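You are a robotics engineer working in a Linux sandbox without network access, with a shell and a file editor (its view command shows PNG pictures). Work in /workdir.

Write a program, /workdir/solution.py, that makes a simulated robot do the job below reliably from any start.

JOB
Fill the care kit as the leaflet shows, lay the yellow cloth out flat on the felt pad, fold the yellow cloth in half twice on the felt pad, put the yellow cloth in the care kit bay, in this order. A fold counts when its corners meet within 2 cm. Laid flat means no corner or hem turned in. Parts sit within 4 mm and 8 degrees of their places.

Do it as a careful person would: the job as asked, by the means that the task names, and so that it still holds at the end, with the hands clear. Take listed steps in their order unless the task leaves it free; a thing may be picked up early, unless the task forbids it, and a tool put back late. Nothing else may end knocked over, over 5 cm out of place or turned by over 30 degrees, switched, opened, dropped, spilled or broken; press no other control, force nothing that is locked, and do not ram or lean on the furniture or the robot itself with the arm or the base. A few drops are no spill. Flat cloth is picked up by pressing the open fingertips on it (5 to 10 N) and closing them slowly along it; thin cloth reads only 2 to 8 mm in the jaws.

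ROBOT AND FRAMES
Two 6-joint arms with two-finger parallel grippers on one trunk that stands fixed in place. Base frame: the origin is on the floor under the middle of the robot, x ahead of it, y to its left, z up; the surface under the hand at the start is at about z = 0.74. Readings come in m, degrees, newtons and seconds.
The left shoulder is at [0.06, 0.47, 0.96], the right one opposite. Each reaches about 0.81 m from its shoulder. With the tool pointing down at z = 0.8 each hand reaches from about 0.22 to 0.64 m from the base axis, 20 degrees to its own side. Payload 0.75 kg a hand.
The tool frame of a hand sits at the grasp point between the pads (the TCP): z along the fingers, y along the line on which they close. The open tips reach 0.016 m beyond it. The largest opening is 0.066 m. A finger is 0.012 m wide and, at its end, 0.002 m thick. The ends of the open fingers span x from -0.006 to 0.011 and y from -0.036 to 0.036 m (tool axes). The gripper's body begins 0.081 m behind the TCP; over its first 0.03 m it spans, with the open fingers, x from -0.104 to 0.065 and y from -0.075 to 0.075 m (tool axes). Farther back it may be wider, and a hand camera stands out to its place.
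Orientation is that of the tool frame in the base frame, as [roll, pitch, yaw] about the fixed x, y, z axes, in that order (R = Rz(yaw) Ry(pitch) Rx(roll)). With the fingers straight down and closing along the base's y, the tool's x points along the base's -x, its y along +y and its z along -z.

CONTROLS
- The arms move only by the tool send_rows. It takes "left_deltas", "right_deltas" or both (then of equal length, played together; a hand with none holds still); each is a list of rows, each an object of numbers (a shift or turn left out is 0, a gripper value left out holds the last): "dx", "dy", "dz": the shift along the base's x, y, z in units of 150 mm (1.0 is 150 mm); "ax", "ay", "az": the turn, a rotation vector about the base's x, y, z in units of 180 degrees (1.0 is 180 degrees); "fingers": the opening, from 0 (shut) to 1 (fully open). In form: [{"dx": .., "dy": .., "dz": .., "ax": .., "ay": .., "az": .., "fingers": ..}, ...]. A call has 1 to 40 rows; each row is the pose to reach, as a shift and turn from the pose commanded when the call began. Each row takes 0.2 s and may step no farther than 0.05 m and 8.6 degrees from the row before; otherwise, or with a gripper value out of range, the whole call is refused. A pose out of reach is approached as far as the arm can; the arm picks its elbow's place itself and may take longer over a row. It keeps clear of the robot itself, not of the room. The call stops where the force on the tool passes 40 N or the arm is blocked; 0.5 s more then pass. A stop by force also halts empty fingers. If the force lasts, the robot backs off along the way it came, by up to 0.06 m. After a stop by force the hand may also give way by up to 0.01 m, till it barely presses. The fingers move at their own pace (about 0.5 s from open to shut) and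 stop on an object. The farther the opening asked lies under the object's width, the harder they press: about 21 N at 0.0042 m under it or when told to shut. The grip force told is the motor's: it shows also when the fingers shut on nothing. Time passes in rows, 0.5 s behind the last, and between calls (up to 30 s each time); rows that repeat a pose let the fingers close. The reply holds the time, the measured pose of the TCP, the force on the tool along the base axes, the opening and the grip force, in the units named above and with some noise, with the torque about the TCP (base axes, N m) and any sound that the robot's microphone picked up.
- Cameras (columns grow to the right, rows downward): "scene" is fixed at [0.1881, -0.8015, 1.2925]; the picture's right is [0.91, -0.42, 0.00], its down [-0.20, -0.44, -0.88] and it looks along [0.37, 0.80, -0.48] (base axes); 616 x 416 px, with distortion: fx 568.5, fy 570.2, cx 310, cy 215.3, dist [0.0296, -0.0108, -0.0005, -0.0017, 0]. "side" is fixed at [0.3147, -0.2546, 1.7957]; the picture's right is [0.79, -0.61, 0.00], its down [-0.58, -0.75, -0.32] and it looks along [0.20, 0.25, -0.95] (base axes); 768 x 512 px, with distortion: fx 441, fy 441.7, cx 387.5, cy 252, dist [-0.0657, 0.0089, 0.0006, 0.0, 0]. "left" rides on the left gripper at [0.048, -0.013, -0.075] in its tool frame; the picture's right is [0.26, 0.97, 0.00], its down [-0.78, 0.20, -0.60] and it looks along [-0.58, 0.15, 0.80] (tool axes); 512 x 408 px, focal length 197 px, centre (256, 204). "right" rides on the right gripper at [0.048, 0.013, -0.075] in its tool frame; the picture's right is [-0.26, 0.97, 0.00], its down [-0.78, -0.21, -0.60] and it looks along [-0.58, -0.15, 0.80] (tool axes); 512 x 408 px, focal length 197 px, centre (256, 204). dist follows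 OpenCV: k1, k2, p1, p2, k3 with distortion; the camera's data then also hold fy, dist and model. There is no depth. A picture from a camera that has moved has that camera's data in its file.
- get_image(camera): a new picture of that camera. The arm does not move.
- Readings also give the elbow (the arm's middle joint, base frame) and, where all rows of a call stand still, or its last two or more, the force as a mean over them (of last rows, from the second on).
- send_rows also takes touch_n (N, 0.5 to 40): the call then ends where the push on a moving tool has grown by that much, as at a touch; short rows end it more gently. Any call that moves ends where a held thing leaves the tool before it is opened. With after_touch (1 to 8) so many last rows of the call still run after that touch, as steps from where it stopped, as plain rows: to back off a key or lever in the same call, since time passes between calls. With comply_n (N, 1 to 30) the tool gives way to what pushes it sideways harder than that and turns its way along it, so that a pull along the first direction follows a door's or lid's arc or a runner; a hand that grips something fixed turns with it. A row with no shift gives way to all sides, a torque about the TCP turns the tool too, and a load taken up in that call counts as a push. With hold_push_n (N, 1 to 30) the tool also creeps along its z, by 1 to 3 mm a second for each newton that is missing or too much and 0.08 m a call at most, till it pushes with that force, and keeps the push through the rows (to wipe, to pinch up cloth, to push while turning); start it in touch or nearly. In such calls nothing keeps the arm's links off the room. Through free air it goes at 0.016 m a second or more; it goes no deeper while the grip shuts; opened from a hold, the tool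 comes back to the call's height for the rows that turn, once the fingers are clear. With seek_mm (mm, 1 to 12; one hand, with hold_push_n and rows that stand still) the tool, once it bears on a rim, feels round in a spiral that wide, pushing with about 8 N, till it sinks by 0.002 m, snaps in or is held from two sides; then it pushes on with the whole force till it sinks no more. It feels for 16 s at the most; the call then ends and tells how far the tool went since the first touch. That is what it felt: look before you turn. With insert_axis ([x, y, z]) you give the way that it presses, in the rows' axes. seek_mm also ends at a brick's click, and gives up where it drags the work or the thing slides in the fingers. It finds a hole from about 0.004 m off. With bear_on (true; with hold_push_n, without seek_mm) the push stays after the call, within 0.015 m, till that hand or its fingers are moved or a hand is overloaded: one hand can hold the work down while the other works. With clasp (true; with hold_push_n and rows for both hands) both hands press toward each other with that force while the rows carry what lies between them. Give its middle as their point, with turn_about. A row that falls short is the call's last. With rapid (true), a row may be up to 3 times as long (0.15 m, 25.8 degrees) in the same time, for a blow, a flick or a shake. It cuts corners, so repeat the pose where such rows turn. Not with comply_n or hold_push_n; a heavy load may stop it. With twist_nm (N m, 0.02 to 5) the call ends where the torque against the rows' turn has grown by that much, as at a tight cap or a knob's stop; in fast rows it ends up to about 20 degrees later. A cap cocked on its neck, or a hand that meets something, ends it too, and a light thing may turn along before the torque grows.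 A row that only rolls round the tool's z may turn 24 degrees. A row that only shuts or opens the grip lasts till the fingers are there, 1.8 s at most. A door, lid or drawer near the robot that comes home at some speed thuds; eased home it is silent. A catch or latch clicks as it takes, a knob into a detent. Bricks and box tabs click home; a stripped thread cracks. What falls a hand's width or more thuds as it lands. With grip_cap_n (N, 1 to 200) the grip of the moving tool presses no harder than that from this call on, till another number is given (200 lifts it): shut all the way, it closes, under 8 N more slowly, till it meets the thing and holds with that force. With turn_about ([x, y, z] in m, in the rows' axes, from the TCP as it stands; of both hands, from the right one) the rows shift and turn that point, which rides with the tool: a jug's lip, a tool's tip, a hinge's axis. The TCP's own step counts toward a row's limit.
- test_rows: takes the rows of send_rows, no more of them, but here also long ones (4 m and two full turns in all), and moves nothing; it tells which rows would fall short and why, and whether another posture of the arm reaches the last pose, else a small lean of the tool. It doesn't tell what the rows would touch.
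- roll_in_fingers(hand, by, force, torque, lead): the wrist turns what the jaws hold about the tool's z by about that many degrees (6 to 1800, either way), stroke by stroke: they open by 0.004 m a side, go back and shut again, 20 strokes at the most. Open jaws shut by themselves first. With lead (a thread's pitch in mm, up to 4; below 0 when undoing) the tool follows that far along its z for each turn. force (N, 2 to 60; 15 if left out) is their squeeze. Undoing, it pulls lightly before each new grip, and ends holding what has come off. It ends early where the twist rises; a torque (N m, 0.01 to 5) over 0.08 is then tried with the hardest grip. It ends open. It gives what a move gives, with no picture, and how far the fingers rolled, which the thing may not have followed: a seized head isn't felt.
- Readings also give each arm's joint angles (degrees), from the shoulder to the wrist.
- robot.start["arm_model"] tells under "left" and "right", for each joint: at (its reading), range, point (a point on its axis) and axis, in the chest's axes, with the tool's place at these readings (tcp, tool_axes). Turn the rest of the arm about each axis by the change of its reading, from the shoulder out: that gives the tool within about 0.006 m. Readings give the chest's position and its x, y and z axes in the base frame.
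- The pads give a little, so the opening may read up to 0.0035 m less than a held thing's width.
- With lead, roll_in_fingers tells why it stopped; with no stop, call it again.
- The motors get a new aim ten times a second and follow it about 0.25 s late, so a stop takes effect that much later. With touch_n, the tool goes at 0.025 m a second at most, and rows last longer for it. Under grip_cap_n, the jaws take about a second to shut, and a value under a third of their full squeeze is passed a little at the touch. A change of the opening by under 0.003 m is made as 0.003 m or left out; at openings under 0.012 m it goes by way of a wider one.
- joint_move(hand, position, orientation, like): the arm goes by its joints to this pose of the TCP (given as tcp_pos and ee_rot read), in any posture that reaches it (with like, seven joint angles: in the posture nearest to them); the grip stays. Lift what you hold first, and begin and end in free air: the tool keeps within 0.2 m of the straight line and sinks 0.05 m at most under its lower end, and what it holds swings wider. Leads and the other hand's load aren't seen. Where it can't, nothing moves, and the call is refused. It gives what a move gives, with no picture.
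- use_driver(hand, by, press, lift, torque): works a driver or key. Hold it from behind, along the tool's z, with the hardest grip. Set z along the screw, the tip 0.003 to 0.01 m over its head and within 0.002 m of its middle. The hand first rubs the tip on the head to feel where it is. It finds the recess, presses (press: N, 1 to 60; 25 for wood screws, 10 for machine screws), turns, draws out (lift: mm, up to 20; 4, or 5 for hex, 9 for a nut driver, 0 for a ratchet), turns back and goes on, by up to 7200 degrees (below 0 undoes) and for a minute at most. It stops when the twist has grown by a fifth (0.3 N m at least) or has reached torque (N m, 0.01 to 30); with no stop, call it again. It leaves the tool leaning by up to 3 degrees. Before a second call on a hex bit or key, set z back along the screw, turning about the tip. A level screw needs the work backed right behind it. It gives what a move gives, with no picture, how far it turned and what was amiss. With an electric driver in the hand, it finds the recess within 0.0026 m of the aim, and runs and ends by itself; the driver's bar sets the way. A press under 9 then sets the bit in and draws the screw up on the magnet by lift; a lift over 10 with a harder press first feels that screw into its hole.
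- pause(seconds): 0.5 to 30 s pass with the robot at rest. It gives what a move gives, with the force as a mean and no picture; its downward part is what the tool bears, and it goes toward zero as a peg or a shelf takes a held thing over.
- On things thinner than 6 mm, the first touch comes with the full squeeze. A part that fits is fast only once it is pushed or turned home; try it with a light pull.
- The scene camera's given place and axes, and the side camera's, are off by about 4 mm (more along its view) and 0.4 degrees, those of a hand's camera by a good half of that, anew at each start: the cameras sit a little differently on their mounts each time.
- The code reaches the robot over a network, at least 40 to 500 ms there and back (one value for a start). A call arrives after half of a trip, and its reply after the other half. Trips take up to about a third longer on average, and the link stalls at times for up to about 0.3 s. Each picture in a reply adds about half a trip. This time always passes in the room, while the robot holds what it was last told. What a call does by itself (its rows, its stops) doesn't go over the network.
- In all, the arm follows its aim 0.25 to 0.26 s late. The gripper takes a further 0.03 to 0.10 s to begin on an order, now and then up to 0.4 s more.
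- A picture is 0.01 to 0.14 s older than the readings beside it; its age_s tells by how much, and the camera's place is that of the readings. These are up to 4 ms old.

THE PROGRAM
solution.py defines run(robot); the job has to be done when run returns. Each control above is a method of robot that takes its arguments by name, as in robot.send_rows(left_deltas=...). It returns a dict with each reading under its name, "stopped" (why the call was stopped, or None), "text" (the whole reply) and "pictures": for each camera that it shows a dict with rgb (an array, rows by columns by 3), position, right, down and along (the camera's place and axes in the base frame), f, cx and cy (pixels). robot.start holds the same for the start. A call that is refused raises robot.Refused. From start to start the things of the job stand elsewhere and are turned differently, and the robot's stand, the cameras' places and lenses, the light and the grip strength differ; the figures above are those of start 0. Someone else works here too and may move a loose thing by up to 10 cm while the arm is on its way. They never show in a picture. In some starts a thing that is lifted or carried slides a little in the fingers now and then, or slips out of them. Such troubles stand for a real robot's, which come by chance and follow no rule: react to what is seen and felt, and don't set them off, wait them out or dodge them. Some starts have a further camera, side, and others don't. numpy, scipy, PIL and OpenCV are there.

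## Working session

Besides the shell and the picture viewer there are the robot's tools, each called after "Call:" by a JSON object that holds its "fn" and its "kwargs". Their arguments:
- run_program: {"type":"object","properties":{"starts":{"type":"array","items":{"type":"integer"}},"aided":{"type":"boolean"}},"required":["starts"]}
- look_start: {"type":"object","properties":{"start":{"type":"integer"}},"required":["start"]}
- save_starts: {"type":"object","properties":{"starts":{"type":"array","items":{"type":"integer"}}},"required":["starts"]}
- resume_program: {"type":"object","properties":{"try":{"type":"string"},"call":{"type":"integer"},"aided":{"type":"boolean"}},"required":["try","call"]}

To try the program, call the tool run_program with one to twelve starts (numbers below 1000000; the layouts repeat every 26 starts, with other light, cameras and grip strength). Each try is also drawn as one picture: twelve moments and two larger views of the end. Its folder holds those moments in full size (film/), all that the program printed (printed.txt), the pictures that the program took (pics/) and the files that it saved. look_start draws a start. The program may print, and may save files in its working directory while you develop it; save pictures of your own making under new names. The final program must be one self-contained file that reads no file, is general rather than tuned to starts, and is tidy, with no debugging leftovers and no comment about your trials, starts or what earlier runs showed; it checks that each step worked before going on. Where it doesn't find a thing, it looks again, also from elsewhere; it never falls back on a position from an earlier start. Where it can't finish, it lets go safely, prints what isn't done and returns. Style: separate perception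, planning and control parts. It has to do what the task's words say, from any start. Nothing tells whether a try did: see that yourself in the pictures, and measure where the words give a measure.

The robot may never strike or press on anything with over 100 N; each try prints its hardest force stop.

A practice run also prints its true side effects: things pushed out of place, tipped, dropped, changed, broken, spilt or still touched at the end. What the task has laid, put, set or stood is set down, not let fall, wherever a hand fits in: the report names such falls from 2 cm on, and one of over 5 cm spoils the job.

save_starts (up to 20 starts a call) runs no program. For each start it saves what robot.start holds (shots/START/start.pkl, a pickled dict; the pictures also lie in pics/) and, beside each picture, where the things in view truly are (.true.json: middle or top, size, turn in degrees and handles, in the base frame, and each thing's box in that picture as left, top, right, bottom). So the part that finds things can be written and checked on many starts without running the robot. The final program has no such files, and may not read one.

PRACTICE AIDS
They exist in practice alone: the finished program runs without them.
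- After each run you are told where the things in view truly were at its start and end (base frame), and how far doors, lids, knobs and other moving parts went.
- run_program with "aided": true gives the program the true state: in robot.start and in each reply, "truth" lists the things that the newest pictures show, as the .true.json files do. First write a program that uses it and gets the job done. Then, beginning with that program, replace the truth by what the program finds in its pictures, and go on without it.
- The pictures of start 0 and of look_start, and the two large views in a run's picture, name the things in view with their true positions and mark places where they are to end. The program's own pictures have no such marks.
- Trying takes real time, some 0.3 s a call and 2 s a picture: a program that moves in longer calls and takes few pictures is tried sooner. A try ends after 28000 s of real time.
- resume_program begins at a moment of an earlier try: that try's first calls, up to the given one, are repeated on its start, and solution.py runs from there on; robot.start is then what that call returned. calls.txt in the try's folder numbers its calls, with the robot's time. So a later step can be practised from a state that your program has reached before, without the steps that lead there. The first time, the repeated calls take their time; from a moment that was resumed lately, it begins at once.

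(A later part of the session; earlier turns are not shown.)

```bash
cd /workdir; cat dev/src/d_zcloth.py
```

```text
# ======================================================================================
# Planning: postures for hands that work on the cloth, and lanes to lay it down in
# ======================================================================================

INSET = 0.036       # how far along its two hems a corner is held
PINCH_GAP = 0.042
BITES = {1: 0.021, 2: 0.038, 4: 0.038}      # how far inside their edge so many layers are scooped up
LAYER = 0.0008      # the thickness of a layer under a fingertip


def nip(tip, inward, dip=0.0):
    """The pose of a pinched spot of the cloth. Its x points into the cloth, and dips by an angle."""
    return Pose(rot_z(inward) @ rot_y(dip), np.array(tip, float))


def tip_of(pose):
    return pose.apply(TIPS)


def pinch_spot(corner, scene):
    depth = INSET * np.sqrt(2) if corner.angle < 130 * DEG else 0.022
    return nip(scene.ground(corner.point + corner.inward * depth), bearing(corner.inward))


def pinch_stroke(corner, scene):
    """The spots at which a pinch begins and ends. At a corner the hand goes inward as it shuts, not to pull on the hems."""
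    spot = pinch_spot(corner, scene)
    return spot.shifted(-corner.inward * PINCH_GAP / 2 * (corner.angle < 130 * DEG)), spot


def farthest(kin, spots):
    return max(spots, key=lambda spot: np.linalg.norm(spot.p - kin.shoulder))


def pinch_cost(arm, corner, scene):
    """How awkward it is for an arm to pinch a corner; infinite where it can't, or the fingers have no room."""
    stroke, things = pinch_stroke(corner, scene), scene.others("pad")
    fingers = stroke[1].apply(list(itertools.product((-0.03, 0.01), (-0.033, 0.033), [0.01])))
    costs = pinch_options(arm.kin, farthest(arm.kin, stroke), things)[1]
    return min(costs, default=np.inf) if room(fingers, things).min() > 0.002 else np.inf


def tip_options(kin, tip, R, costs, things, near=None, turn=0.0):
    """The best postures that bring the fingertips to a point in one of many rotations, and their costs.

    They are near to a given posture, and leave room for a later turn about the vertical."""
    postures, span = kin.postures(R, tip - R @ TIPS)
    postures = postures[:, 0]
    roll = np.maximum(np.abs(postures[:, 5]), np.abs(postures[:, 5] - kin.side * turn))
    costs = costs + (np.maximum(0, span - 0.58) / 0.012) ** 2 + (postures[:, 3] / (60 * DEG)) ** 2
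    costs += (np.maximum(0, 25 * DEG - postures[:, 4]) / (10 * DEG)) ** 2 + (roll / (110 * DEG)) ** 4
    if near is not None:
        costs += (((postures - near)[:, 3:] / (50 * DEG)) ** 2).sum(1)
    usable = np.flatnonzero(kin.within_limits(postures) & (span < 0.598) & (postures[:, 4] > 6 * DEG) & (postures[:, 0] < 73.5 * DEG))
    ranks = np.unique(np.geomspace(1, 4000, 600).astype(int)) - 1
    best = usable[np.argsort(costs[usable])[ranks[ranks < len(usable)]]]
    _, joints, R, tcp = kin.chain(postures[best])
    body = room(BODY_POINTS @ R.swapaxes(-1, -2) + tcp[:, None], things).min(1)
    forearm = room(np.linspace(joints[:, 2], joints[:, 3], 8, axis=1), things).min(1) - FOREARM_RADIUS
    space = np.minimum(body, forearm)
    costs = costs[best] + (np.maximum(0, 0.02 - space) / 0.006) ** 2
    return postures[best][space > 0.005], costs[space > 0.005]


def pinch_options(kin, spot, things, turn=0.0):
    """Postures to pinch or press a spot in: the jaws close level and about across its x."""
    skew, lean, back = np.array(list(itertools.product(range(-45, 46, 5), range(-40, 56, 2), (0, 180)))).T
    R = tool_rotation(spot.yaw + (skew + back) * DEG, lean * DEG)
    return tip_options(kin, spot.p, R, (skew / 14) ** 2 + (lean / 25) ** 2 + back / 120, things, turn=turn)


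def scoop_options(kin, spot, things, tilt, sides=None, skews=range(-25, 26, 5)):
    """Postures to scoop up an edge in: the jaws close about along the spot's x, the inner finger raised by a tilt.

    `sides` may tell, by the arms' kinematics, which way round a hand is to be."""
    side, skew, lean = np.array(list(itertools.product((sides or {}).get(kin, (-90, 90)), skews, range(-40, 56, 2)))).T
    closing = rot_z(spot.yaw + skew * DEG)
    R = closing @ rot_y(-tilt) @ tool_rotation(side * DEG, lean * DEG)
    return tip_options(kin, spot.p, R, (skew / 7) ** 2 + (lean / 25) ** 2, things)


def scoop_pose(spot, R, gap, tilt):
    """The tool with its outer fingertip on the ground and the inner one over a spot, turned from a rotation to a tilt."""
    closing = R[:, 1] * np.sign(R[:, 1] @ spot.R[:, 0])
    turn = rot_exp(unit(np.cross(closing, UP)) * (tilt - np.arcsin(closing[2])))
    return Pose(turn @ R, spot.p + turn @ closing * [-1, -1, 1] * gap / 2 - turn @ R @ TIPS)


def carry_options(kin, spot, grip, things, near, ease):
    """Postures to hold a spot in. The lower it is, the closer the hand keeps to the rotation that it asks for."""
    turn, out, aside = np.array(list(itertools.product(range(-60, 61, 12), range(-36, 100, 4), range(-40, 41, 10)))).T * DEG
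    outward = unit((spot.p - kin.shoulder) * [1, 1, 0])
    R = rot_exp(out[:, None] * np.cross(outward, UP) + aside[:, None] * outward) @ rot_z(turn) @ spot.R @ grip
    slack = np.interp(spot.p[2] - FELT, [0.02, 0.12], [12 * DEG, 30 * DEG]) * ease
    return tip_options(kin, spot.p, R, (turn ** 2 + out ** 2 + aside ** 2) / slack ** 2, things, near)


def gripper_balls(kin, postures):
    _, _, R, tcp = kin.chain(postures)
    return BALLS[:, :3] @ R.swapaxes(-1, -2) + tcp[:, None]


def side_by_side(options):
    """From each arm's postures and costs, the cheapest choice that keeps the grippers apart: (cost, postures)."""
    if not all(len(costs) for _, costs in options.values()):
        return np.inf, None
    if len(options) == 1:
        (arm, (postures, costs)), = options.items()
        return costs.min(), {arm: postures[np.argmin(costs)]}
    one, other = (gripper_balls(arm.kin, postures) for arm, (postures, _) in options.items())
    apart = np.min([cdist(one[:, i], other[:, j]) - BALLS[i, 3] - BALLS[j, 3]
                    for i, j in itertools.product(range(len(BALLS)), repeat=2)], axis=0)
    costs = np.add.outer(*[costs for _, costs in options.values()]) + (np.maximum(0, 0.03 - apart) / 0.008) ** 2
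    costs[apart < 0.008] = np.inf
    choice = np.unravel_index(np.argmin(costs), costs.shape)
    return costs[choice], {arm: postures[i] for (arm, (postures, _)), i in zip(options.items(), choice)}


def tip_line(ways, pace):
    """For arms that move in step from one posture to another: the postures that keep the tips on straight lines."""
    ends = {arm: [arm.kin.forward(posture) @ Pose(np.eye(3), TIPS) for posture in way] for arm, way in ways.items()}
    steps = {arm: start.step_to(end) for arm, (start, end) in ends.items()}
    count = int(max(max(np.linalg.norm(step[3:]) / pace, np.linalg.norm(step[:3]) / (6 * DEG)) for step in steps.values())) + 1
    lines = {}
    for arm, step in steps.items():
        poses = [ends[arm][0].nudged(step * share) for share in np.arange(1, count + 1) / count]
        lines[arm] = [arm.kin.postures(pose.R, pose.apply(-TIPS))[0][0] for pose in poses]
    return lines


def halfway(start, end):
    """A stop between two stops: well over the table, and with two hands as far apart as they are."""
    tips = np.array([[stop[arm].p for arm in end] for stop in (start, end)])
    across = tips[:, -1] - tips[:, 0]
    half = unit(across.sum(0)) * np.linalg.norm(across, axis=1).min() / 2
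    middle = np.maximum(tips.mean((0, 1)), [0, -np.inf, FELT + (0.22 if len(end) == 2 else 0.36)])
    return {arm: Pose(start[arm].nudged(start[arm].step_to(end[arm]) / 2).R, middle + side * half) for arm, side in zip(end, (-1, 1))}


def overreach(kin, tips, spare=0.0):
    """How far fingertips lie outside of what an arm reaches with ease, and with some to spare."""
    way = tips - kin.shoulder
    distance = np.linalg.norm(way[..., :2], axis=-1)
    limit = np.interp(tips[..., 2] - FELT, [0, 0.05, 0.11, 0.2], [0.70, 0.745, 0.775, 0.79])
    inward = (kin.side * np.arctan2(way[..., 1], way[..., 0]) - 69 * DEG) * distance
    return np.maximum(0, np.max([distance - limit, 0.18 - distance, inward], axis=0) + spare)


@dataclass
class Lay:
    """A way to lay the cloth down, in the frame of a lane.

    The hands pass in step through `path`, as x and height, to either side of the lane's x. The cloth will run from
    the right and the left one in the directions `splay`; while it hangs, they aim in the directions `aloft`. The
    corners `area` are to lie on the bare top, and `corners` tells which hand is to pinch the cloth next, and where,
    give or take `spare`. In these points, y counts in half widths."""

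    path: list
    splay: tuple
    aloft: tuple
    area: list
    corners: dict
    spare: float = 0.02
    turns: range = range(-20, 21, 5)
    dip: float = 0

    def stops(self, lane, arms, span):
        def spot(x, height, side):
            inward = np.interp(height, [0.035, 0.2], [self.splay[side], self.aloft[side]])
            return lane @ nip([x, (side - 0.5) * span, height], inward * DEG, self.dip * DEG)

        return [{arm: spot(x, height, int(arm.hand == "left")) for arm in arms} for x, height in self.path]

    def lane(self, scene, arms, holding, span, wish):
        """The lane nearest to a wished one in which the arms reach and the cloth has room."""
        offsets = np.arange(-0.26, 0.13, 0.01)
        ways = np.array(list(itertools.product(offsets, offsets, np.array(self.turns) * DEG)))
        R, p = rot_z(ways[:, 2]) @ wish.R, wish.p + ways * [1, 1, 0]

        def placed(points):
            return np.array(points, float) @ R.swapaxes(-1, -2) + p[:, None]

        def flat(points):
            return np.c_[points, np.zeros(len(points))] * [1, span / 2 + INSET, 0]

        costs, tall = ((ways / [0.06, 0.06, 8 * DEG]) ** 2).sum(1), scene.others("pad", "tray")
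        for arm in holding:
            tips = placed([stop[arm].p for stop in self.stops(upright(0, 0, 0), holding, span)])
            costs += (overreach(arm.kin, tips).max(1) / 0.002) ** 2
            costs += sum((np.maximum(0, 0.045 - thing.distance(tips[:, -2:]).min(1)) / 0.003) ** 2 for thing in tall)
        for arm in [arm for arm in arms if arm.hand in self.corners]:
            corner = placed(flat([self.corners[arm.hand]]))[:, 0]
            costs += (overreach(arm.kin, corner, self.spare) / 0.005) ** 2 + (np.maximum(0, 0.04 - scene.from_pad_edge(corner)) / 0.012) ** 2
        area = flat(self.area)
        area = np.linspace(area, np.roll(area, 1, 0), 6, endpoint=False).reshape(-1, 3)
        area = np.vstack([area, (area + area.mean(0)) / 2])
        area, mirrored = placed(area), placed(area * [1, -1, 1])
        costs += 150 * np.clip((0.025 - scene.from_tray(area)) / 0.04, 0, 1).mean(1)
        for points, give in ((area, 0.003), (mirrored, 0.01)):
            costs += sum((np.maximum(0, 0.025 - thing.distance(points + UP * 0.03).min(1)) / give) ** 2 for thing in tall)
        costs += (np.maximum(0, scene.table_edge + 0.015 - area[..., 0].min(1)) / 0.008) ** 2
        best = np.argmin(costs)
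        LOG("lane", p[best].round(3), round(bearing(R[best][:, 0]) / DEG), round(costs[best], 1))
        return Pose(R[best], scene.ground(p[best]))


def _across(near, far):
    return [(near, -1), (far, -1), (far, 1), (near, 1)]


_NEAR_CORNERS = {"right": (INSET, -0.75), "left": (INSET, 0.75)}
# From any one point: the corner farthest from it lands first, and is drawn out straight.
TRAIL = Lay([(-0.07, 0.45), (-0.04, 0.39), (0.16, 0.2), (0.30, 0.13)], (-170, -150), (-170, -150),
            [(0.01, -1), (0.15, -1.5), (0.15, 1.5), (0.01, 1)], {"right": (0.15, 0)}, 0.03)
# The same where it hangs short.
SHORT_TRAIL = replace(TRAIL, path=[(0, 0.31), (0.03, 0.23), (0.16, 0.12), (0.26, 0.08)])
# From any two points far apart: a corner comes to point away from the robot.
TRIANGLE = Lay([(0.27, 0.27), (0.27, 0.22), (0.20, 0.18), (0.04, 0.035), (0, 0.012)], (60, -60), (60, -60),
               [(0, -1), (0.22, 0), (0, 1)], {"left": (0.15, 0)})
# With a corner in the left hand: its neighbour lands open where the right hand reaches it.
SLANT = Lay([(-0.075, 0.29), (-0.075, 0.25), (-0.01, 0.215), (0.13, 0.09), (0.13, 0.05)], (15, -135), (15, -135),
            [(-0.01, 1), (-0.01, 0.4), (0.1, 0.4), (0.25, 1)], {"right": (INSET, 0.8)}, 0.045, range(0, 16, 5))
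# From two neighbouring corners: all of it lands flat.
FLAT = Lay([(0.335, 0.29), (0.335, 0.25), (0.265, 0.215), (0.08, 0.035), (INSET, 0.007)], (45, -45), (45, -80),
           _across(0, 0.31), _NEAR_CORNERS)
# Where it may lie flat for both hands to reach its near hem.
IN_REACH = Lay([(BITES[1] + 0.01, 0)], (0, 0), (0, 0), _across(0, CLOTH_SIDE), {}, turns=range(1))
# Its far hem stays down all the while, so that it can't curl: it is drawn back, and rolls over as the hands go forward.
HALF = Lay([(-0.06, 0.11), (-0.11, 0.225), (0, 0.235), (0.10, 0.23), (0.14, 0.12), (0.12, 0.09)], (0, 0), (0, 0), _across(0, 0.15), {})
ONTO_HEM = Lay([(0.024, 0.03), (0.012, 0.007)], (0, 0), (0, 0), _across(0, 0.15), {}, dip=-35)


def near_corners(cloth, right_arm, left_arm, scene):
    """Two open corners, one for each arm, that lie a side apart with the cloth spread beyond them; or None."""
    for right, left in itertools.permutations([corner for corner in cloth.corners if corner.flaw < 1.3], 2):
        across = left.point - right.point
        onward = unit(np.cross(across, UP))
        if (0.88 < np.linalg.norm(across) / CLOTH_SIDE < 1.03 and across[1] > 0.15 and cloth.area > 0.7 * CLOTH_SIDE ** 2
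                and ((cloth.outline - right.point) @ onward).min() > -0.035
                and pinch_cost(right_arm, right, scene) + pinch_cost(left_arm, left, scene) < 25):
            return {right_arm: right, left_arm: left}
    return None


def apex(cloth, lane, held, arm, scene):
    """The most promising corner that points along a lane, far from a held point."""
    def cost(corner):
        distance = np.linalg.norm(corner.point - held)
        return max(corner.flaw, 0.8) - min(corner.lengths.min(), 0.08) / 0.06 + max(0, abs(distance - 0.22) - 0.04) / 0.04

    options = [corner for corner in cloth.corners if corner.flaw < 2.6 and np.linalg.norm(corner.point - held) > 0.15
               and lane.local(corner.point)[0] > 0.1 and corner.inward @ lane.R[:, 0] < -0.3 and pinch_cost(arm, corner, scene) < 25]
    return min(options, key=cost, default=cloth.tip(lane.R[:, 0]))


def neighbour(cloth, held, arm, scene):
    """The open corner from which a whole hem runs to a held one, with the cloth on its right; or None."""
    options = [corner for corner in cloth.corners if corner.flaw < 1.5 and 0.21 < np.linalg.norm(corner.point - held) < 0.265
               and abs(wrap(bearing(held - corner.point) - bearing(corner.inward) - 41 * DEG)) < 15 * DEG
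               and corner.lengths[1] > 0.09 and pinch_cost(arm, corner, scene) < 25]
    return min(options, key=lambda corner: corner.flaw, default=None)


def hem_end(cloth, lane, arm, scene):
    """The tip in reach that is nearest to the end of a hem laid down along the left of a lane."""
    tips = [cloth.tip(heading_vector(lane.yaw + turn * DEG)) for turn in (135, 180, 210, 240)]
    return next((tip for tip in tips if pinch_cost(arm, tip, scene) < 25), tips[0])


def first_pinch(cloth, arm, scene, attempt):
    """Where to take up a heap: at best a hem near a corner that lies open, else any corner or edge. Later attempts vary."""
    options = [(3 + min(corner.flaw, 3), corner) for corner in cloth.corners]
    options += [(7, cloth.tip(heading_vector(turn * DEG))) for turn in range(0, 360, 45)]
    for corner in cloth.corners:
        for edge, other, length in zip(corner.edges, corner.edges[::-1], corner.lengths):
            along = min(length - 0.027, 0.06)
            if corner.flaw < 1.2 and along > 0.03:
                hem = Corner.straight(corner.point + edge * along, unit(other - edge * (other @ edge)))
                options.append((corner.flaw + (0.06 - along) / 0.03, hem))
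    costs = [cost + RANDOM.uniform(0, attempt - 1) + pinch_cost(arm, corner, scene) / 8 for cost, corner in options]
    return options[np.argmin(costs)][1]


def hem_spots(cloth, scene, inset=0.028):
    """Where the right and the left hand scoop up the near hem."""
    right, _, _, left = cloth.rectangle()
    along = unit((left - right) * [1, 1, 0])
    inward = np.cross(along, UP)
    spots = [nip(scene.ground(point + inward * BITES[1]), bearing(inward)) for point in (right + along * inset, left - along * inset)]
    return [spot.shifted(inward * (BITES[1] - cloth.depth(spot))) for spot in spots]


def arch(strip, scene, inset=0.026):
    """Where to scoop up the right end of a strip, the stops that turn it over onto the left end, and where that spot lands."""
    near, far, far_goal, near_goal = strip.rectangle()
    way = unit((near_goal - near) * [1, 1, 0])
    start = nip(scene.ground(near + unit(far - near) * inset + way * BITES[2]), bearing(way))
    end = nip(scene.ground(near_goal + unit(far_goal - near_goal) * inset - way * (BITES[2] + 0.003)), bearing(way))
    path = [(0.35, 0.05, 40), (0.6, 0.05, 50), (0.9, 0.045, 50), (1, 0.035, 45)]
    return start, [nip(start.p + (end.p - start.p) * done + UP * height, start.yaw, dip * DEG) for done, height, dip in path], end


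def drag(start, bay, right_arm, left_arm, things):
    """The arm that draws the folded cloth on from a spot by its crease, and its stops.

    Where neither arm reaches both ends, the left one brings it to the side of the tray."""
    def spots(path):
        path = [nip(start.apply([0, 0, 0.03]), start.yaw)] + [bay @ nip([0, y, z], 90 * DEG) for y, z in path if y < bay.local(start.p)[1] - 0.01]
        return path + [path[-1].raised(-0.012)]

    into_bay = spots([(0.14, 0.035), (0.10, 0.045), (0.02, 0.04), (-0.028, 0.025)])
    if not overreach(left_arm.kin, into_bay[-1].p):
        return left_arm, into_bay
    if min(scoop_options(right_arm.kin, start, things, 8 * DEG)[1], default=np.inf) < 15:
        return right_arm, into_bay
    return left_arm, spots([(TRAY.solids[0].half[1] + 0.055 + BITES[4], 0.018)])
```

```bash
cd /workdir; cat dev/src/c_sight.py; cat dev/src/h_run.py
```

```text
# ======================================================================================
# Perception: the cloth's silhouette and its corners
# ======================================================================================

CELL = 0.001
CELLS = np.stack(np.meshgrid(np.arange(0.12, 0.80, CELL), np.arange(-0.45, 0.72, CELL), [TABLE]), -1)[:, :, 0]


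def bearing(vector):
    return np.arctan2(vector[1], vector[0])


def fit_line(points):
    """A point of the line through points, its direction from the first to the last, and their largest distance from it."""
    middle = points.mean(0)
    along = np.linalg.svd(points - middle, full_matrices=False)[2][0]
    along *= np.sign(along @ (points[-1] - points[0]))
    return middle, along, np.abs(np.cross(points - middle, along)[:, 2]).max()


@dataclass
class Corner:
    """A corner of the silhouette, with the directions and straight lengths of the two edges that leave it.

    Its flaw is under 1 where it looks like a corner of the cloth that lies open."""

    point: np.ndarray
    edges: np.ndarray
    lengths: np.ndarray
    angle: float
    flaw: float

    @staticmethod
    def straight(point, inward):
        """A point of an edge, taken as a corner."""
        return Corner(point, np.array([inward, inward]), np.zeros(2), np.pi, np.inf)

    @property
    def inward(self):
        return unit(self.edges.sum(0))


class Cloth:
    """The largest yellow patch in some views, as it lies on the table. `cut` marks where its outline is out of sight."""

    def __init__(self, views, scene):
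        cells = scene.ground(CELLS) + UP * 0.002
        total, weight = 0, 1e-6
        for view in views:
            tray = np.zeros_like(view.clear)
            view.paint(tray, scene.things["tray"].pose.apply(TRAY.corners), 1, margin=1)
            yellow = np.where(tray > 0, view.yellowness(np.inf) - 0.28, view.yellowness(150) - 0.22)
            trust = np.minimum(cv2.distanceTransform(view.clear.astype(np.uint8), cv2.DIST_L2, 3) / 20, 1) ** 2
            laid = sample(np.dstack([yellow, trust]), view.project(cells))
            total, weight = total + laid[..., 0] * laid[..., 1], weight + laid[..., 1]
        self.unseen = ndimage.binary_dilation(weight < 1e-3, iterations=3)
        patch = cv2.morphologyEx((total / weight > 0.001).astype(np.uint8), cv2.MORPH_OPEN, np.ones((3, 3)))
        contours = cv2.findContours(patch, cv2.RETR_EXTERNAL, cv2.CHAIN_APPROX_NONE)[0]
        contour = max(contours, key=cv2.contourArea, default=np.zeros((1, 1, 2), np.int32))
        self.area = (cv2.contourArea(contour) + len(contour) / 2) * CELL ** 2
        self.patch = cv2.drawContours(np.zeros_like(patch), [contour], 0, 1, -1)
        self.found, self.corners = self.area > 0.03 ** 2, []
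        if self.found:
            self.middle = cells[self.patch > 0].mean(0)
            self._trace(contour[::-1, 0])
            self.corners = [corner for corner in map(self._corner, self._bends()) if corner]

    def _trace(self, contour):
        """The outline, anticlockwise, in steps of one cell."""
        points = ndimage.gaussian_filter1d(CELLS[contour[:, 1], contour[:, 0]], 1.2, axis=0, mode="wrap")
        way = np.r_[0, np.cumsum(np.linalg.norm(np.diff(points, axis=0), axis=1))]
        steps = np.arange(0, way[-1], CELL)
        self.outline = np.stack([np.interp(steps, way, values) for values in points.T], -1)
        self.cut = np.interp(steps, way, self.unseen[contour[:, 1], contour[:, 0]]) > 0

    def _bends(self):
        before, after = self.outline - np.roll(self.outline, 14, 0), np.roll(self.outline, -14, 0) - self.outline
        turn = np.arctan2(np.cross(before, after)[:, 2], (before * after).sum(1))
        return np.flatnonzero((turn > 35 * DEG) & (turn == ndimage.maximum_filter1d(turn, 31, mode="wrap")))

    def _corner(self, index):
        arms = [(index + way * np.arange(300)) % len(self.outline) for way in (1, -1)]
        if any(self.cut[arm[:20]].any() for arm in arms):
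            return None
        middles, edges, wobbles = map(np.array, zip(*[fit_line(self.outline[arm[6:30]]) for arm in arms]))
        angle = np.arccos(np.clip(edges[0] @ edges[1], -1, 1))
        meeting = middles[0] + edges[0] * np.linalg.lstsq((edges * [[1], [-1]]).T, middles[1] - middles[0], rcond=None)[0][0]
        tip = self.outline[index]
        blunt = np.linalg.norm(self.outline - meeting, axis=1).min()
        lengths = []
        for arm, middle, edge in zip(arms, middles, edges):
            offsets = self.outline[arm[6:]] - middle
            astray = (np.abs(np.cross(offsets, edge)[:, 2]) > 0.003 + 0.12 * np.abs(offsets @ edge)) | self.cut[arm[6:]]
            lengths.append((6 + np.argmax(np.r_[astray, True])) * CELL)
        flaw = max(abs(angle - np.pi / 2) / (18 * DEG), blunt / 0.005, wobbles.max() / 0.0022)
        return Corner(meeting if blunt < 0.004 else tip, edges, np.array(lengths), angle, flaw)

    def covers(self, point, within):
        """Whether the cloth lies near a point, as far as that can be seen."""
        near = np.linalg.norm((CELLS - point)[..., :2], axis=-1) < within
        return bool(self.patch[near].any() or self.unseen[near].any())

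    def depth(self, spot):
        """How far back along its x the outline lies from a pose; infinite where that isn't seen."""
        points = spot.local(self.outline[~self.cut]) if self.found else np.zeros((0, 3))
        return -min(points[np.abs(points[:, 1]) < 0.004, 0], default=-np.inf)

    def corner_near(self, point, within):
        """The least flawed corner near a point, or None."""
        near = [corner for corner in self.corners if np.hypot(*(corner.point - point)[:2]) < within]
        return min(near, key=lambda corner: corner.flaw + np.hypot(*(corner.point - point)[:2]) / within, default=None)

    def tip(self, direction):
        """What sticks out farthest in a direction, as a corner."""
        point = self.outline[np.argmax(np.where(self.cut, -np.inf, self.outline @ direction))]
        return self.corner_near(point, 0.02) or Corner.straight(point, -direction)

    def squared(self, corner, frame):
        """Where two edges along a frame's axes meet, going by their parts beyond a corner's tip, which may be curled."""
        points, meeting = frame.local(self.outline[~self.cut]), frame.local(corner.point)
        offsets = np.abs(points - meeting)
        for across, along in ((0, 1), (1, 0)):
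            edge = (np.abs(offsets[:, along] - 0.043) < 0.018) & (offsets[:, across] < 0.024)
            if edge.sum() > 10:
                meeting[across] = np.median(points[edge, across])
        return frame.apply(meeting)

    def box(self):
        """The least rectangle round it: the pose of its middle, turned by 45 degrees at most, and its sides."""
        centre, _, angle = cv2.minAreaRect(self.outline[:, :2].astype(np.float32))
        pose = upright(*centre, self.middle[2], wrap(angle * DEG, np.pi / 2))
        return pose, np.ptp(pose.local(self.outline), axis=0)[:2]

    def quadrangle(self):
        """Its near right, far right, far left and near left corner."""
        return [self.tip(heading_vector(self.box()[0].yaw + turn * DEG)) for turn in (-135, -45, 45, 135)]

    def rectangle(self):
        """The points of its quadrangle, squared."""
        return [self.squared(corner, self.box()[0]) for corner in self.quadrangle()]

    def worst_corner(self):
        """Of its quadrangle, the point that lies farthest from its corner of the box, and that corner."""
        pose, sides = self.box()
        goals = pose.apply(np.array([[-1, -1, 0], [1, -1, 0], [1, 1, 0], [-1, 1, 0]]) * np.r_[np.clip(sides, 0.275, 0.28) / 2, 0])
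        pairs = [(corner.point * [1, 1, 0], goal * [1, 1, 0]) for corner, goal in zip(self.quadrangle(), goals)]
        return max(pairs, key=lambda pair: np.linalg.norm(pair[0] - pair[1]))

    def beyond(self, pose, half):
        """How far it sticks out of a rectangle."""
        return (np.abs(pose.local(self.outline)[:, :2]) - half).max()

    def folds(self):
        """How often it is neatly folded in half, the first crease lying across; None if it lies otherwise."""
        corners, sides = self.quadrangle(), self.box()[1] / CLOTH_SIDE
        area = self.area / CLOTH_SIDE ** 2
        LOG("shape", round(area, 3), (sides * 280).round(), [round(1000 * np.linalg.norm(a.point - b.point)) for a, b in zip(corners, corners[1:] + corners)], round(area / sides.prod(), 2), [round(float(corner.flaw), 1) for corner in corners], [TRUE(corner.point) and TRUE(corner.point)[:2] for corner in corners], REL())
        hems = [np.linalg.norm(a.point - b.point) for a, b in zip(corners, np.roll(corners, 1))]
        if area > 0.93 and min(hems) > 0.258 and all(corner.flaw < (2.1 if area > 0.965 else 1.6) for corner in corners):
            return 0
        for folds, nominal in ((1, [0.5, 1]), (2, [0.5, 0.5])):
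            if np.abs(sides - nominal).max() < 0.075 and area > 0.83 * sides.prod():
                return folds
        return None

    def agrees(self, earlier, point):
        """Whether what is seen of the outline around a point lies where it lay."""
        seen = self.outline[~self.cut & (np.linalg.norm(self.outline - point, axis=1) < 0.14)][::4] if self.found else []
        return len(seen) > 10 and np.percentile(cdist(seen, earlier.outline[::4]).min(1), 70) < 0.012


def REL():
    pass


def table_edge(view):
    """How near to the robot the table is seen to reach."""
    bare = sample((view.likelihood("table") > 10) * view.clear, view.project(CELLS))
    wide = np.flatnonzero((bare > 0.5).sum(0) * CELL > 0.2)
    return CELLS[0, wide[0], 0] if len(wide) else np.inf


# ======================================================================================
# The job as a whole
# ======================================================================================


def run(robot):
    job = Job(robot)
    kit, cloth = KitWork(job), ClothWork(job)
    try:
        job.survey()
        kit.fill()
        cloth.finish()
        kit.fill()
    except Mishap as mishap:
        print(f"Given up: {mishap}.")
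    for arm in job.arms:
        with suppress(Mishap):
            job.park(arm)
    undone = [f"the {part.name} is not in its pocket" for part in kit.missing]
    undone += ["the cloth does not lie folded twice in the bay"] * (not cloth.stowed)
    print("Not done: " + "; ".join(undone) + "." if undone else "Done.")
```

```bash
cd /workdir; cat dev/src/f_job.py
```

```text
# ======================================================================================
# The job: getting about, and the survey
# ======================================================================================


class Job:
    """The two arms and the scene, shared by the work on the parts and on the cloth."""

    def __init__(self, robot):
        self.link = Link(robot)
        self.calibration = Calibration(("left", "right"), Scene.LANDMARKS)
        self.left, self.right = self.arms = [Arm(self.link, hand, self.calibration) for hand in ("left", "right")]
        self.scene = Scene(self.link, self.calibration)
        self.parked = set()

    @property
    def clock(self):
        return self.link.readings["clock"]

    def other(self, arm):
        return self.left if arm is self.right else self.right

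    def obstacles(self, arm):
        return self.scene.others() + [Limb(self.other(arm))]

    def travel(self, arm, posture, gap=None):
        """Swings an arm to a posture, and sets its opening. The other one makes way if it has to, and can.

        A waist that has turned inward lags by its backlash till it is eased."""
        other = self.other(arm)
        if other.gap > 0.02 and clearance(arm.kin, np.linspace(arm.posture, posture, 12)[3:], OPENING, [Limb(other)]).min() < 0.01:
            self.park(other)
        self.parked.discard(arm)
        inward = posture[0] > arm.posture[0] + 2 * DEG
        for stop in route(arm.kin, arm.posture, posture, self.obstacles(arm), arm.held):
            arm.swing(stop)
        if inward or (gap is not None and abs(gap - arm.gap) > 0.0015):
            arm.grip(gap)

    def park(self, arm):
        if arm not in self.parked:
            pose = Pose(tool_rotation(0, 15 * DEG), np.array([0.38, arm.kin.shoulder[1], 1.0]))
            for stop in route(arm.kin, arm.posture, arm.posture_for(pose, Kinematics.EASY), self.obstacles(arm), arm.held):
                arm.swing(stop)
            self.parked.add(arm)

    def look_at(self, arm, target, distance, turn=0, lean=5, alone=True):
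        if alone:
            self.park(self.other(arm))
        posture = viewpoint(arm, np.array(target), distance, turn * DEG, lean * DEG, self.obstacles(arm))
        if posture is None:
            raise Mishap("there is no place to look from")
        self.travel(arm, posture, None if arm.held else OPENING)
        return self.look(arm)

    def look(self, arm):
        """A view past what the hand holds."""
        view = self.scene.look(arm)
        for part in arm.load:
            view.paint(view.clear, part.pose.apply(part.shape.corners), 0, margin=4)
        return view

    def find_landmark(self, name, arm, targets):
        for turn, target in itertools.product((0, 40), targets):
            if self.scene.find_landmark(name, arm, self.look_at(arm, [*target, TABLE], 0.38, turn)):
                return self.scene.things[name].pose.p
        raise Mishap(f"the {name} is not found")

    def find_tray(self):
        """Makes sure of the tray's place, and looks for it if it is no longer there."""
        known = self.scene.things.get("tray")
        if not known or not self.look_at(self.right, known.pose.p, 0.34).registered["tray"]:
            targets = [known.pose.p[:2]] if known else []
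            tray = self.find_landmark("tray", self.right, targets + [(0.53, -0.08), (0.5, 0.1), (0.55, -0.3)])
            self.look_at(self.right, tray, 0.28, 60, 0)
        return self.scene.things["tray"].pose.p

    def survey(self):
        """Finds the tray, the pad and the leaflet, and calibrates each arm by views of them from unlike postures."""
        self.find_tray()
        for arm, *view in ((self.right, 0.30, -50, 20), (self.right, 0.33, 0, 40), (self.left, 0.32, 0, 15), (self.left, 0.30, -40, 35)):
            if self.look_at(arm, self.scene.things["tray"].pose.p, *view).registered["tray"] is False:
                self.find_tray()
        y = self.scene.things["tray"].pose.p[1]
        pad = self.find_landmark("pad", self.left, [(0.55, y + 0.32), (0.55, 0.4), (0.5, 0.15)])
        views = [self.look_at(self.left, pad, *view) for view in ((0.30, 60, 0), (0.30, -60, 10), (0.33, 20, 30))]
        self.scene.find("leaflet", views + [self.look_at(self.right, [0.66, pad[1] - 0.3, TABLE], 0.33, 10, 20)])


# ======================================================================================
# The job: the parts
# ======================================================================================


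class KitWork:
    """Brings the parts into their pockets, by one step at a time that the state of things asks for."""

    def __init__(self, job):
        self.job, self.scene, self.arms = job, job.scene, job.arms
        self.unsure = True              # whether things may have moved since they were looked for
        self.missed = set()             # the parts that have once not been where they were seen
        self.strays = set()             # the parts that no longer stand as they were put out
        self.pulled = np.zeros(3)       # how far the tray has been drawn in
        self.grasp = self.nominal = self.relay = None
        self.deliveries = 0

    @property
    def tray(self):
        return self.scene.things["tray"].pose

    @property
    def missing(self):
        return [part for part in PARTS if part.name not in self.scene.riders]

    @property
    def loose(self):
        return self.scene.others("tray", *self.scene.riders)

    @property
    def holder(self):
        return next((arm for arm in self.arms if arm.held), None)

    def fill(self):
        """Takes the parts in the leaflet's order. One that can't be brought in is tried again after the others."""
        for _ in range(3):
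            for part in self.missing:
                for turn in range(24):
                    if part not in self.missing or (turn > 14 and not self.holder):
                        break
                    self.attempt(self.step, part)
                if self.holder:
                    raise Mishap(f"the {part.name} can't be put down")
            for _ in range(3):
                if np.linalg.norm(self.pulled) > 0.04:
                    self.attempt(self.push_tray_back)
            self.attempt(self.inspect)
            if not self.missing:
                break

    def attempt(self, action, *arguments):
        try:
            action(*arguments)
        except Mishap as mishap:
            LOG("MISHAP", mishap)
            self.unsure = True
            for arm in self.arms:
                if arm.lost:
                    arm.held = None
                    LOG("  lost at", arm.pose.p.round(3))
                with suppress(Mishap):
                    if lowest(arm.pose, arm.held) < CLEAR_HEIGHT - 0.01:
                        arm.rise()

    def step(self, part):
        if self.unsure:
            self.look_around(part)
        elif self.holder:
            self.deliver(part)
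        elif part.name not in self.scene.things:
            raise Mishap(f"the {part.name} is not found")
        elif (shift := plan_tray_shift(self.arms, self.missing, self.tray, self.loose)).any():
            self.shift_tray(shift)
        else:
            self.pick(part)

    # ---- looking

    def look_around(self, wanted):
        """Finds the tray and the loose things anew. A wanted part that isn't where the parts were put out is sought all over."""
        job, scene = self.job, self.scene
        x, y, _ = job.find_tray()
        views = [job.look_at(job.right, [x + ahead, y + aside, TABLE], 0.30, turn)
                 for ahead, aside, turn in ((-0.07, -0.2, 0), (0.1, -0.15, 50), (0.15, -0.22, 0), (0.18, -0.04, 0))]
        parts = [part for part in self.missing if not (self.holder and part is wanted)]
        for part in parts:
            scene.things.pop(part.name, None)
        tidy = [part for part in parts if part.name not in self.strays]
        sticks = [part for part in tidy if part.swatch]
        if scene.find("stick block", views) and sticks:
            block = scene.things["stick block"].middle
            scene.find_sticks(sticks, [job.look_at(job.right, block, 0.2, 0, 0), job.look_at(job.right, block, 0.2, 70, 0)])
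        scene.find_apart([part.name for part in tidy if not part.swatch], views)
        for part in parts:
            if part.name not in scene.things:
                scene.find(part.name, views, fallen=True)
        for arm, ahead, aside in ((job.right, 0, 0), (job.right, -0.2, -0.05), (job.right, -0.05, -0.38), (job.right, 0.2, 0),
                                  (job.left, -0.1, 0.2), (job.left, 0.1, 0.3)):
            if wanted in parts and wanted.name not in scene.things:
                scene.find(wanted.name, [job.look_at(arm, [x + ahead, y + aside, TABLE], 0.28, turn) for turn in (0, 50)], fallen=True)
        self.unsure = False

    def look_down(self, arm):
        """Makes sure, before a hand goes down, that the things in sight have not been moved."""
        view = self.job.look(arm)
        names = [name for name, thing in self.scene.things.items()
                 if name not in ("pad", "leaflet") and self.scene.from_tray(thing.middle) > 0]
        moved = [name for name in names if self.scene.misses(view, name)] + ["tray"] * (view.registered["tray"] is False)
        if moved:
            raise Mishap(f"the {moved[0]} is no longer where it was")

    def inspect(self):
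        """Looks, from two sides if need be, whether the parts stand in their pockets. One that doesn't is missing again."""
        self.job.find_tray()
        doubtful = list(self.scene.riders)
        for turn in (0, 50):
            if doubtful:
                view = self.job.look_at(self.job.right, self.tray.apply([0.09, 0, TRAY_HEIGHT]), 0.22, turn, 15)
                doubtful = [name for name in doubtful if not self.scene.stands(name, view)]
        for name in doubtful:
            LOG("  NOT SEATED", name)
            del self.scene.riders[name]
            self.strays.add(name)

    def check_hold(self, arm, afresh=False):
        if arm.lost:
            raise Mishap("the part has slipped out of the fingers")
        arm.held = self.scene.fit_held(arm, self.scene.look(arm), afresh)

    # ---- carrying

    def approach(self, arm, pose, near, gap=None):
        self.job.park(self.job.other(arm))
        self.job.travel(arm, arm.posture_for(aloft(arm, pose), near), gap)
        self.look_down(arm)

    def pick(self, part):
        planned = self.scene.things[part.name].pose
        plan = plan_carry(self.arms, part, planned, self.tray @ part.seat, self.scene.others(part.name))
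        if plan is None:
            raise Mishap(f"no way is found to take the {part.name} to its pocket")
        (grasp, self.relay), self.deliveries = plan, 0
        LOG("pick", part.name, grasp.arm.hand, *grasp.hold[1:], round(grasp.cost, 1), self.relay and self.relay.p.round(2))
        arm, self.grasp, self.nominal = grasp.arm, grasp, grasp.tool.inverse() @ planned
        hover = hover_pose(arm.kin, grasp, self.scene.others())
        self.approach(arm, hover, grasp.posture, grasp.gap)
        arm.glide(hover)
        if not self.scene.refine(part.name, self.scene.look(arm)):
            (self.strays if part.name in self.missed else self.missed).add(part.name)
            raise Mishap(f"the {part.name} is no longer where it was")
        tool = self.scene.things[part.name].pose @ self.nominal.inverse()
        arm.glide(tool.raised(0.02), tool, pace=0.015)
        arm.settle(tool, PADS, tolerance=0.0008, tries=2)
        arm.grip(0)
        LOG(f"  gripped {arm.gap * 1000:.1f} of {grasp.width * 1000:.1f}")
        if abs(arm.gap - grasp.width + 0.0015) > 0.003:
            arm.grip(grasp.gap)
            raise Mishap(f"the {part.name} is not in the fingers")
        turn, shift = tool.step_to(arm.pose).reshape(2, 3) @ tool.R
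        arm.held = Thing(part.shape, Pose(rot_exp(turn * [1, 1, 0]), shift * [1, 0, 1]).inverse() @ self.nominal)
        del self.scene.things[part.name]
        self.strays.add(part.name)
        arm.rise()
        self.check_hold(arm, afresh=True)

    def deliver(self, part):
        """Puts the held part in its pocket; else, or if that has failed before, it is stood on the table."""
        things, self.deliveries = self.scene.others(), self.deliveries + 1
        if self.relay:
            place = self.deliveries == 1 and plan_place(self.grasp, part, [self.relay], things, PICK_SPARE)
        elif place := self.deliveries < 3 and plan_place(self.grasp, part, [self.tray @ part.seat], things, PLACE_SPARE):
            return self.insert(part, place)
        place = place or plan_place(self.grasp, part, free_spots([self.holder], part, things, 6), things, PICK_SPARE)
        if not place:
            raise Mishap(f"there is no room to put the {part.name} down")
        self.stand(part, place)

    def stand(self, part, grasp):
        arm, spot = grasp.arm, grasp.tool @ self.nominal
        LOG("  stand", spot.p.round(3))
        self.approach(arm, spot @ arm.held.pose.inverse(), grasp.posture)
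        self.check_hold(arm)
        tool = spot @ arm.held.pose.inverse()
        arm.glide(tool.raised(0.02), tool.raised(0.008))
        arm.glide(tool.raised(-0.002), pace=0.004)
        self.let_go(arm, grasp)
        self.scene.put(part.name, spot)

    def let_go(self, arm, grasp):
        if arm.lost:
            raise Mishap("the part has slipped out of the fingers")
        arm.grip(grasp.gap)
        arm.held = None
        arm.rise()

    def insert(self, part, grasp):
        """Feels for the pocket by light touches round where it is seen, and lowers the part to its floor."""
        arm, depth = grasp.arm, TRAY_HEIGHT - part.pocket.bottom
        seat = self.tray.inverse() @ grasp.tool @ self.nominal

        def tool(height, aside=0.0):
            return (self.tray @ seat).shifted(UP * (depth + height) + aside) @ arm.held.pose.inverse()

        def sunk():
            return TABLE + TRAY_HEIGHT - arm.load[0].pose.p[2]

        self.approach(arm, tool(0), grasp.posture)
        self.check_hold(arm)
        for touches in (range(4), range(4, 10), range(10, 16)):
            arm.glide(tool(0.02))
            self.check_hold(arm)
            for touch in touches:
                aside = 0.0008 * np.sqrt(touch) * heading_vector(2.4 * touch)
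                arm.glide(tool(0.004, aside), pace=0.01)
                arm.settle(tool(0.003, aside), arm.held.pose.p)
                before = self.foot(arm, seat); touch or PEEK(arm, part)
                arm.glide(tool(-0.005, aside), pace=0.004)
                LOG("  touch", touch, before[:2], self.foot(arm, seat)[:2], round(sunk() * 1000, 1))
                if sunk() > 0.002:
                    arm.glide(tool(-depth - 0.0005), pace=0.004)
                    LOG("  floor", self.foot(arm, seat))
                if sunk() > max(0.006, depth - 0.006) or arm.lost:
                    return self.leave_in_tray(part, grasp, seat)
        raise Mishap(f"the {part.name} doesn't go into its pocket")

    def leave_in_tray(self, part, grasp, seat):
        self.job.calibration.loosen("tray", [0.2 * DEG, 0.0007, 0.0007])
        grasp.arm.grip(grasp.gap)
        grasp.arm.held = None
        grasp.arm.rise()
        self.scene.riders[part.name] = seat
        if not self.scene.stands(part.name, self.scene.look(grasp.arm)):
            self.inspect()

    def foot(self, arm, seat):
        return ((self.tray.local((arm.pose @ arm.held.pose).p) - seat.p) * 1000).round(1)

    # ---- sliding the tray

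    def push_tray_back(self):
        self.job.find_tray()
        shift = unit(self.pulled) * 0.015 - self.pulled
        if tray_can_slide(self.tray, shift, self.loose):
            self.shift_tray(shift)

    def shift_tray(self, shift):
        """Takes the tray by its near wall, in line with its middle, and slides it."""
        before, things = self.tray, self.scene.others("tray", "pad")
        way = before.R.T @ shift
        wall = nip([-0.146, np.clip(-0.16 * way[1] / way[0], -0.055, 0.055), TRAY_HEIGHT / 2], 0)
        ends = [before @ wall, (before @ wall).shifted(shift)]
        options = [(cost, arm, posture) for arm in self.arms
                   for posture, cost in zip(*scoop_options(arm.kin, farthest(arm.kin, ends), things, 0, skews=[0]))]
        if not options:
            raise Mishap("the tray is out of reach")
        _, arm, posture = min(options, key=lambda option: option[0])
        LOG("shift", shift.round(3), arm.hand, (posture / DEG).round())
        R = arm.kin.forward(posture).R
        self.approach(arm, Pose(R, ends[0].p - R @ TIPS), posture, 0.035)
        tool = Pose(R, (self.tray @ wall).p - R @ TIPS)
        arm.glide(tool.raised(0.025), tool, pace=0.015)
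        arm.settle(tool, TIPS, tolerance=0.001, tries=2)
        try:
            arm.grip(0)
            LOG("  wall", arm.gap)
            if not 0.003 < arm.gap < 0.011:
                raise Mishap("the tray is not in the fingers")
            arm.glide(tool.shifted(shift), pace=0.006)
        finally:
            arm.grip(0.03)
        arm.rise()
        self.job.calibration.place("tray", before.shifted(shift))
        self.job.find_tray()
        self.pulled += self.tray.p - before.p
        LOG("  moved", ((self.tray.p - before.p) * 1000).round(), round((self.tray.yaw - before.yaw) / DEG, 1))


def PEEK(arm, part):
    pass
```

```bash
cd /workdir; cat dev/src/e_control.py
```

```text
# ======================================================================================
# Control: one arm, moved to true poses in spite of its soft joints and their friction
# ======================================================================================

STIRRED = "left the tool"      # a stop that also comes where cloth only shifts in the fingers


class Mishap(Exception):
    """A step did not work out."""


class Interrupted(Mishap):
    """The robot refused a motion, or ended it early."""


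class Link:
    """The robot's controls, with its newest readings and, as far as they are known, the commanded poses by hand."""

    def __init__(self, robot):
        self.robot, self.readings, self.aims = robot, robot.start, {}

    def call(self, control, **arguments):
        try:
            self.readings = getattr(self.robot, control)(**arguments)
        except self.robot.Refused as refusal:
            return f"refused: {refusal}"
        if self.readings["stopped"]:
            LOG("  STOPPED", self.readings["stopped"][:70])
            self.aims.clear()
        return self.readings["stopped"]

    def picture(self, camera):
        return self.robot.get_image(camera=camera)["pictures"][camera]


class Arm(Hand):
    """Moves a hand. The commanded pose leads the true one by sag and friction."""

    SAG = np.array([0, 0.175, 0.155, 1.1, 0.6, 0]) * DEG              # per N m of the links' weight
    GIVE = np.array([0.175, 0.175, 0.155, 1.1, 0.6, 1.1]) * DEG       # per N m of load
    FRICTION = np.array([0.15, 0.11, 0.36, 0.17, 0.18, 0.13]) * DEG
    LOADED_FRICTION = np.array([0, 0.11, 0, 0, 0, 0]) * DEG           # per N m of the links' weight
    NEGLIGIBLE = np.array([0.04, 0.05, 0.06, 0.15, 0.15, 0.2]) * DEG

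    @property
    def aim(self):
        return self.link.aims.get(self.hand) or self.kin.forward(self.lead(self.posture, 0))

    @property
    def lost(self):
        """Whether the part that it held has slipped out."""
        return self.held is not None and self.gap < 0.004

    def posture_for(self, pose, near):
        posture = self.kin.inverse(pose, near, reach=0.604, margin=DEG)
        if posture is None:
            raise Interrupted("a pose is out of reach")
        return posture

    def lead(self, posture, way, push=None):
        """The command under which the joints come to rest at a posture, pushing with a force at the tips."""
        torque = -self.kin.gravity_torque(posture)
        friction = self.FRICTION + self.LOADED_FRICTION * np.abs(torque)
        aim = posture - self.offsets + self.SAG * torque + way * friction
        if push is not None:
            aim = aim + self.GIVE * (self.kin.jacobian(posture)[3:].T @ push)
        return aim

    def swing(self, posture, again=False):
        """Goes by the joints to a posture, through free air. In a stretched arm, friction alone may read as a force."""
        stretched = min(self.posture[2], posture[2]) < 50 * DEG
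        aim = self.lead(posture, np.sign(posture - self.posture))
        pose = self.kin.forward(aim)
        stopped = self.link.call(
            "joint_move", hand=self.hand, position=pose.p.tolist(), like=np.insert(aim / DEG, 2, 0).tolist(),
            orientation=Rotation.from_matrix(pose.R).as_euler("xyz", degrees=True).tolist())
        if not stopped:
            self.link.aims[self.hand] = pose
        elif stretched and "force" in stopped and not again:
            self.swing(posture, again=True)
        elif stopped.startswith("refused") or (STIRRED in stopped and not self.lost):
            LOG("  by rows", stopped[:60], (self.posture / DEG).round(), (posture / DEG).round())
            self.follow(np.linspace(self.posture, posture, int(np.abs(posture - self.posture).max() / (5 * DEG)) + 2)[1:])
        else:
            raise Interrupted(stopped)

    def _send(self, aims, gaps=None):
        perform({self: aims}, gaps)

    def script(self, postures, push=None):
        """The commands that pass through postures. Each moving joint is led by its friction, and eased at the end."""
        aims, resting = [], self.posture
        for posture in postures:
            moving = np.abs(posture - resting) > self.NEGLIGIBLE
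            aims.append(self.lead(posture, np.sign(posture - resting) * moving, push))
            resting = np.where(moving, posture, resting)
        return aims + [aims[-1]] + ([self.lead(resting, 0)] if push is None else [])

    def follow(self, postures, push=None, gap=None):
        aims = self.script(postures, push)
        self._send(aims, [gap] * len(aims))

    def line(self, poses, pace):
        """The postures along straight lines through poses, at most `pace` apart."""
        near = self.posture
        postures, start = [], self.kin.forward(near)
        for end in poses:
            step = start.step_to(end)
            count = int(max(np.linalg.norm(step[3:]) / pace, np.linalg.norm(step[:3]) / (6 * DEG))) + 1
            for share in np.arange(1, count + 1) / count:
                near = self.posture_for(start.nudged(step * share), near)
                postures.append(near)
            start = end
        return postures

    def glide(self, *poses, pace=0.025, push=None, gap=None):
        self.follow(self.line(poses, pace), push, gap)

    def rise(self):
        """Straight up, slowly at first, till the hand can travel."""
        with suppress(Interrupted):
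            self.glide(self.pose.raised(0.02), pace=0.007)
        self.glide(aloft(self, self.pose))

    def settle(self, pose, point, tolerance=0.0006, tries=3):
        """Edges up on a pose, by the three big joints, till a point of the tool is where that pose puts it."""
        for _ in range(tries):
            now = self.pose.apply(point)
            miss = pose.apply(point) - now
            if np.hypot(*miss[:2]) < tolerance and abs(miss[2]) < 2.5 * tolerance:
                break
            axes, points, _, _ = self.kin.chain(self.posture)
            levers = np.vstack([np.cross(axes, now - points)[:3].T, 0.02 * np.eye(3)])
            change = np.linalg.lstsq(levers, np.r_[miss, 0, 0, 0], rcond=None)[0]
            self.follow([self.posture + np.r_[change, 0, 0, 0]])

    def grip(self, gap):
        """Eases the arm, and sets the opening unless that is None."""
        self._send([self.lead(self.posture, 0)] * 2, [None, gap])


def perform(scripts, gaps=None):
    """Sends each arm its commanded postures as rows, in step. It goes on where a thing has stirred in the fingers."""
    arms, stirs = list(scripts), 0
    link = arms[0].link
    rows = [([arm.kin.forward(posture) for arm, posture in zip(arms, postures)], gap)
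            for postures, gap in zip(zip(*scripts.values()), gaps or itertools.repeat(None))]
    while rows:
        origins = [arm.aim for arm in arms]
        rows = list(in_short_steps(origins, rows))
        batch = rows[:40]
        stopped = link.call("send_rows", **{arm.hand + "_deltas": [as_row(origins[i].step_to(aims[i]), gap) for aims, gap in batch]
                                            for i, arm in enumerate(arms)})
        if not stopped:
            link.aims.update(zip([arm.hand for arm in arms], batch[-1][0]))
            rows = rows[len(batch):]
        elif STIRRED in stopped and stirs < 8 and not any(arm.lost for arm in arms):
            row = re.search(r"row (\d+)", stopped)
            rows, stirs = rows[min(int(row[1]) if row else len(batch), len(rows) - 1):], stirs + 1
        else:
            raise Interrupted(stopped)


def in_short_steps(last, rows):
    """Rows of poses and an opening, with more put in where a step is too long."""
    for aims, gap in rows:
        steps = np.array([a.step_to(b) for a, b in zip(last, aims)])
        count = int((np.linalg.norm(steps.reshape(-1, 2, 3), axis=2) / [7.5 * DEG, 0.044]).max()) + 1
        for done in range(1, count + 1):
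            yield [aim.nudged(step * done / count) for aim, step in zip(last, steps)], gap
        last = aims


def as_row(step, gap):
    row = dict(zip(["ax", "ay", "az", "dx", "dy", "dz"], (step / np.repeat([np.pi, 0.15], 3)).tolist()))
    return row if gap is None else row | {"fingers": float(np.clip(gap / OPENING, 0, 1))}
```

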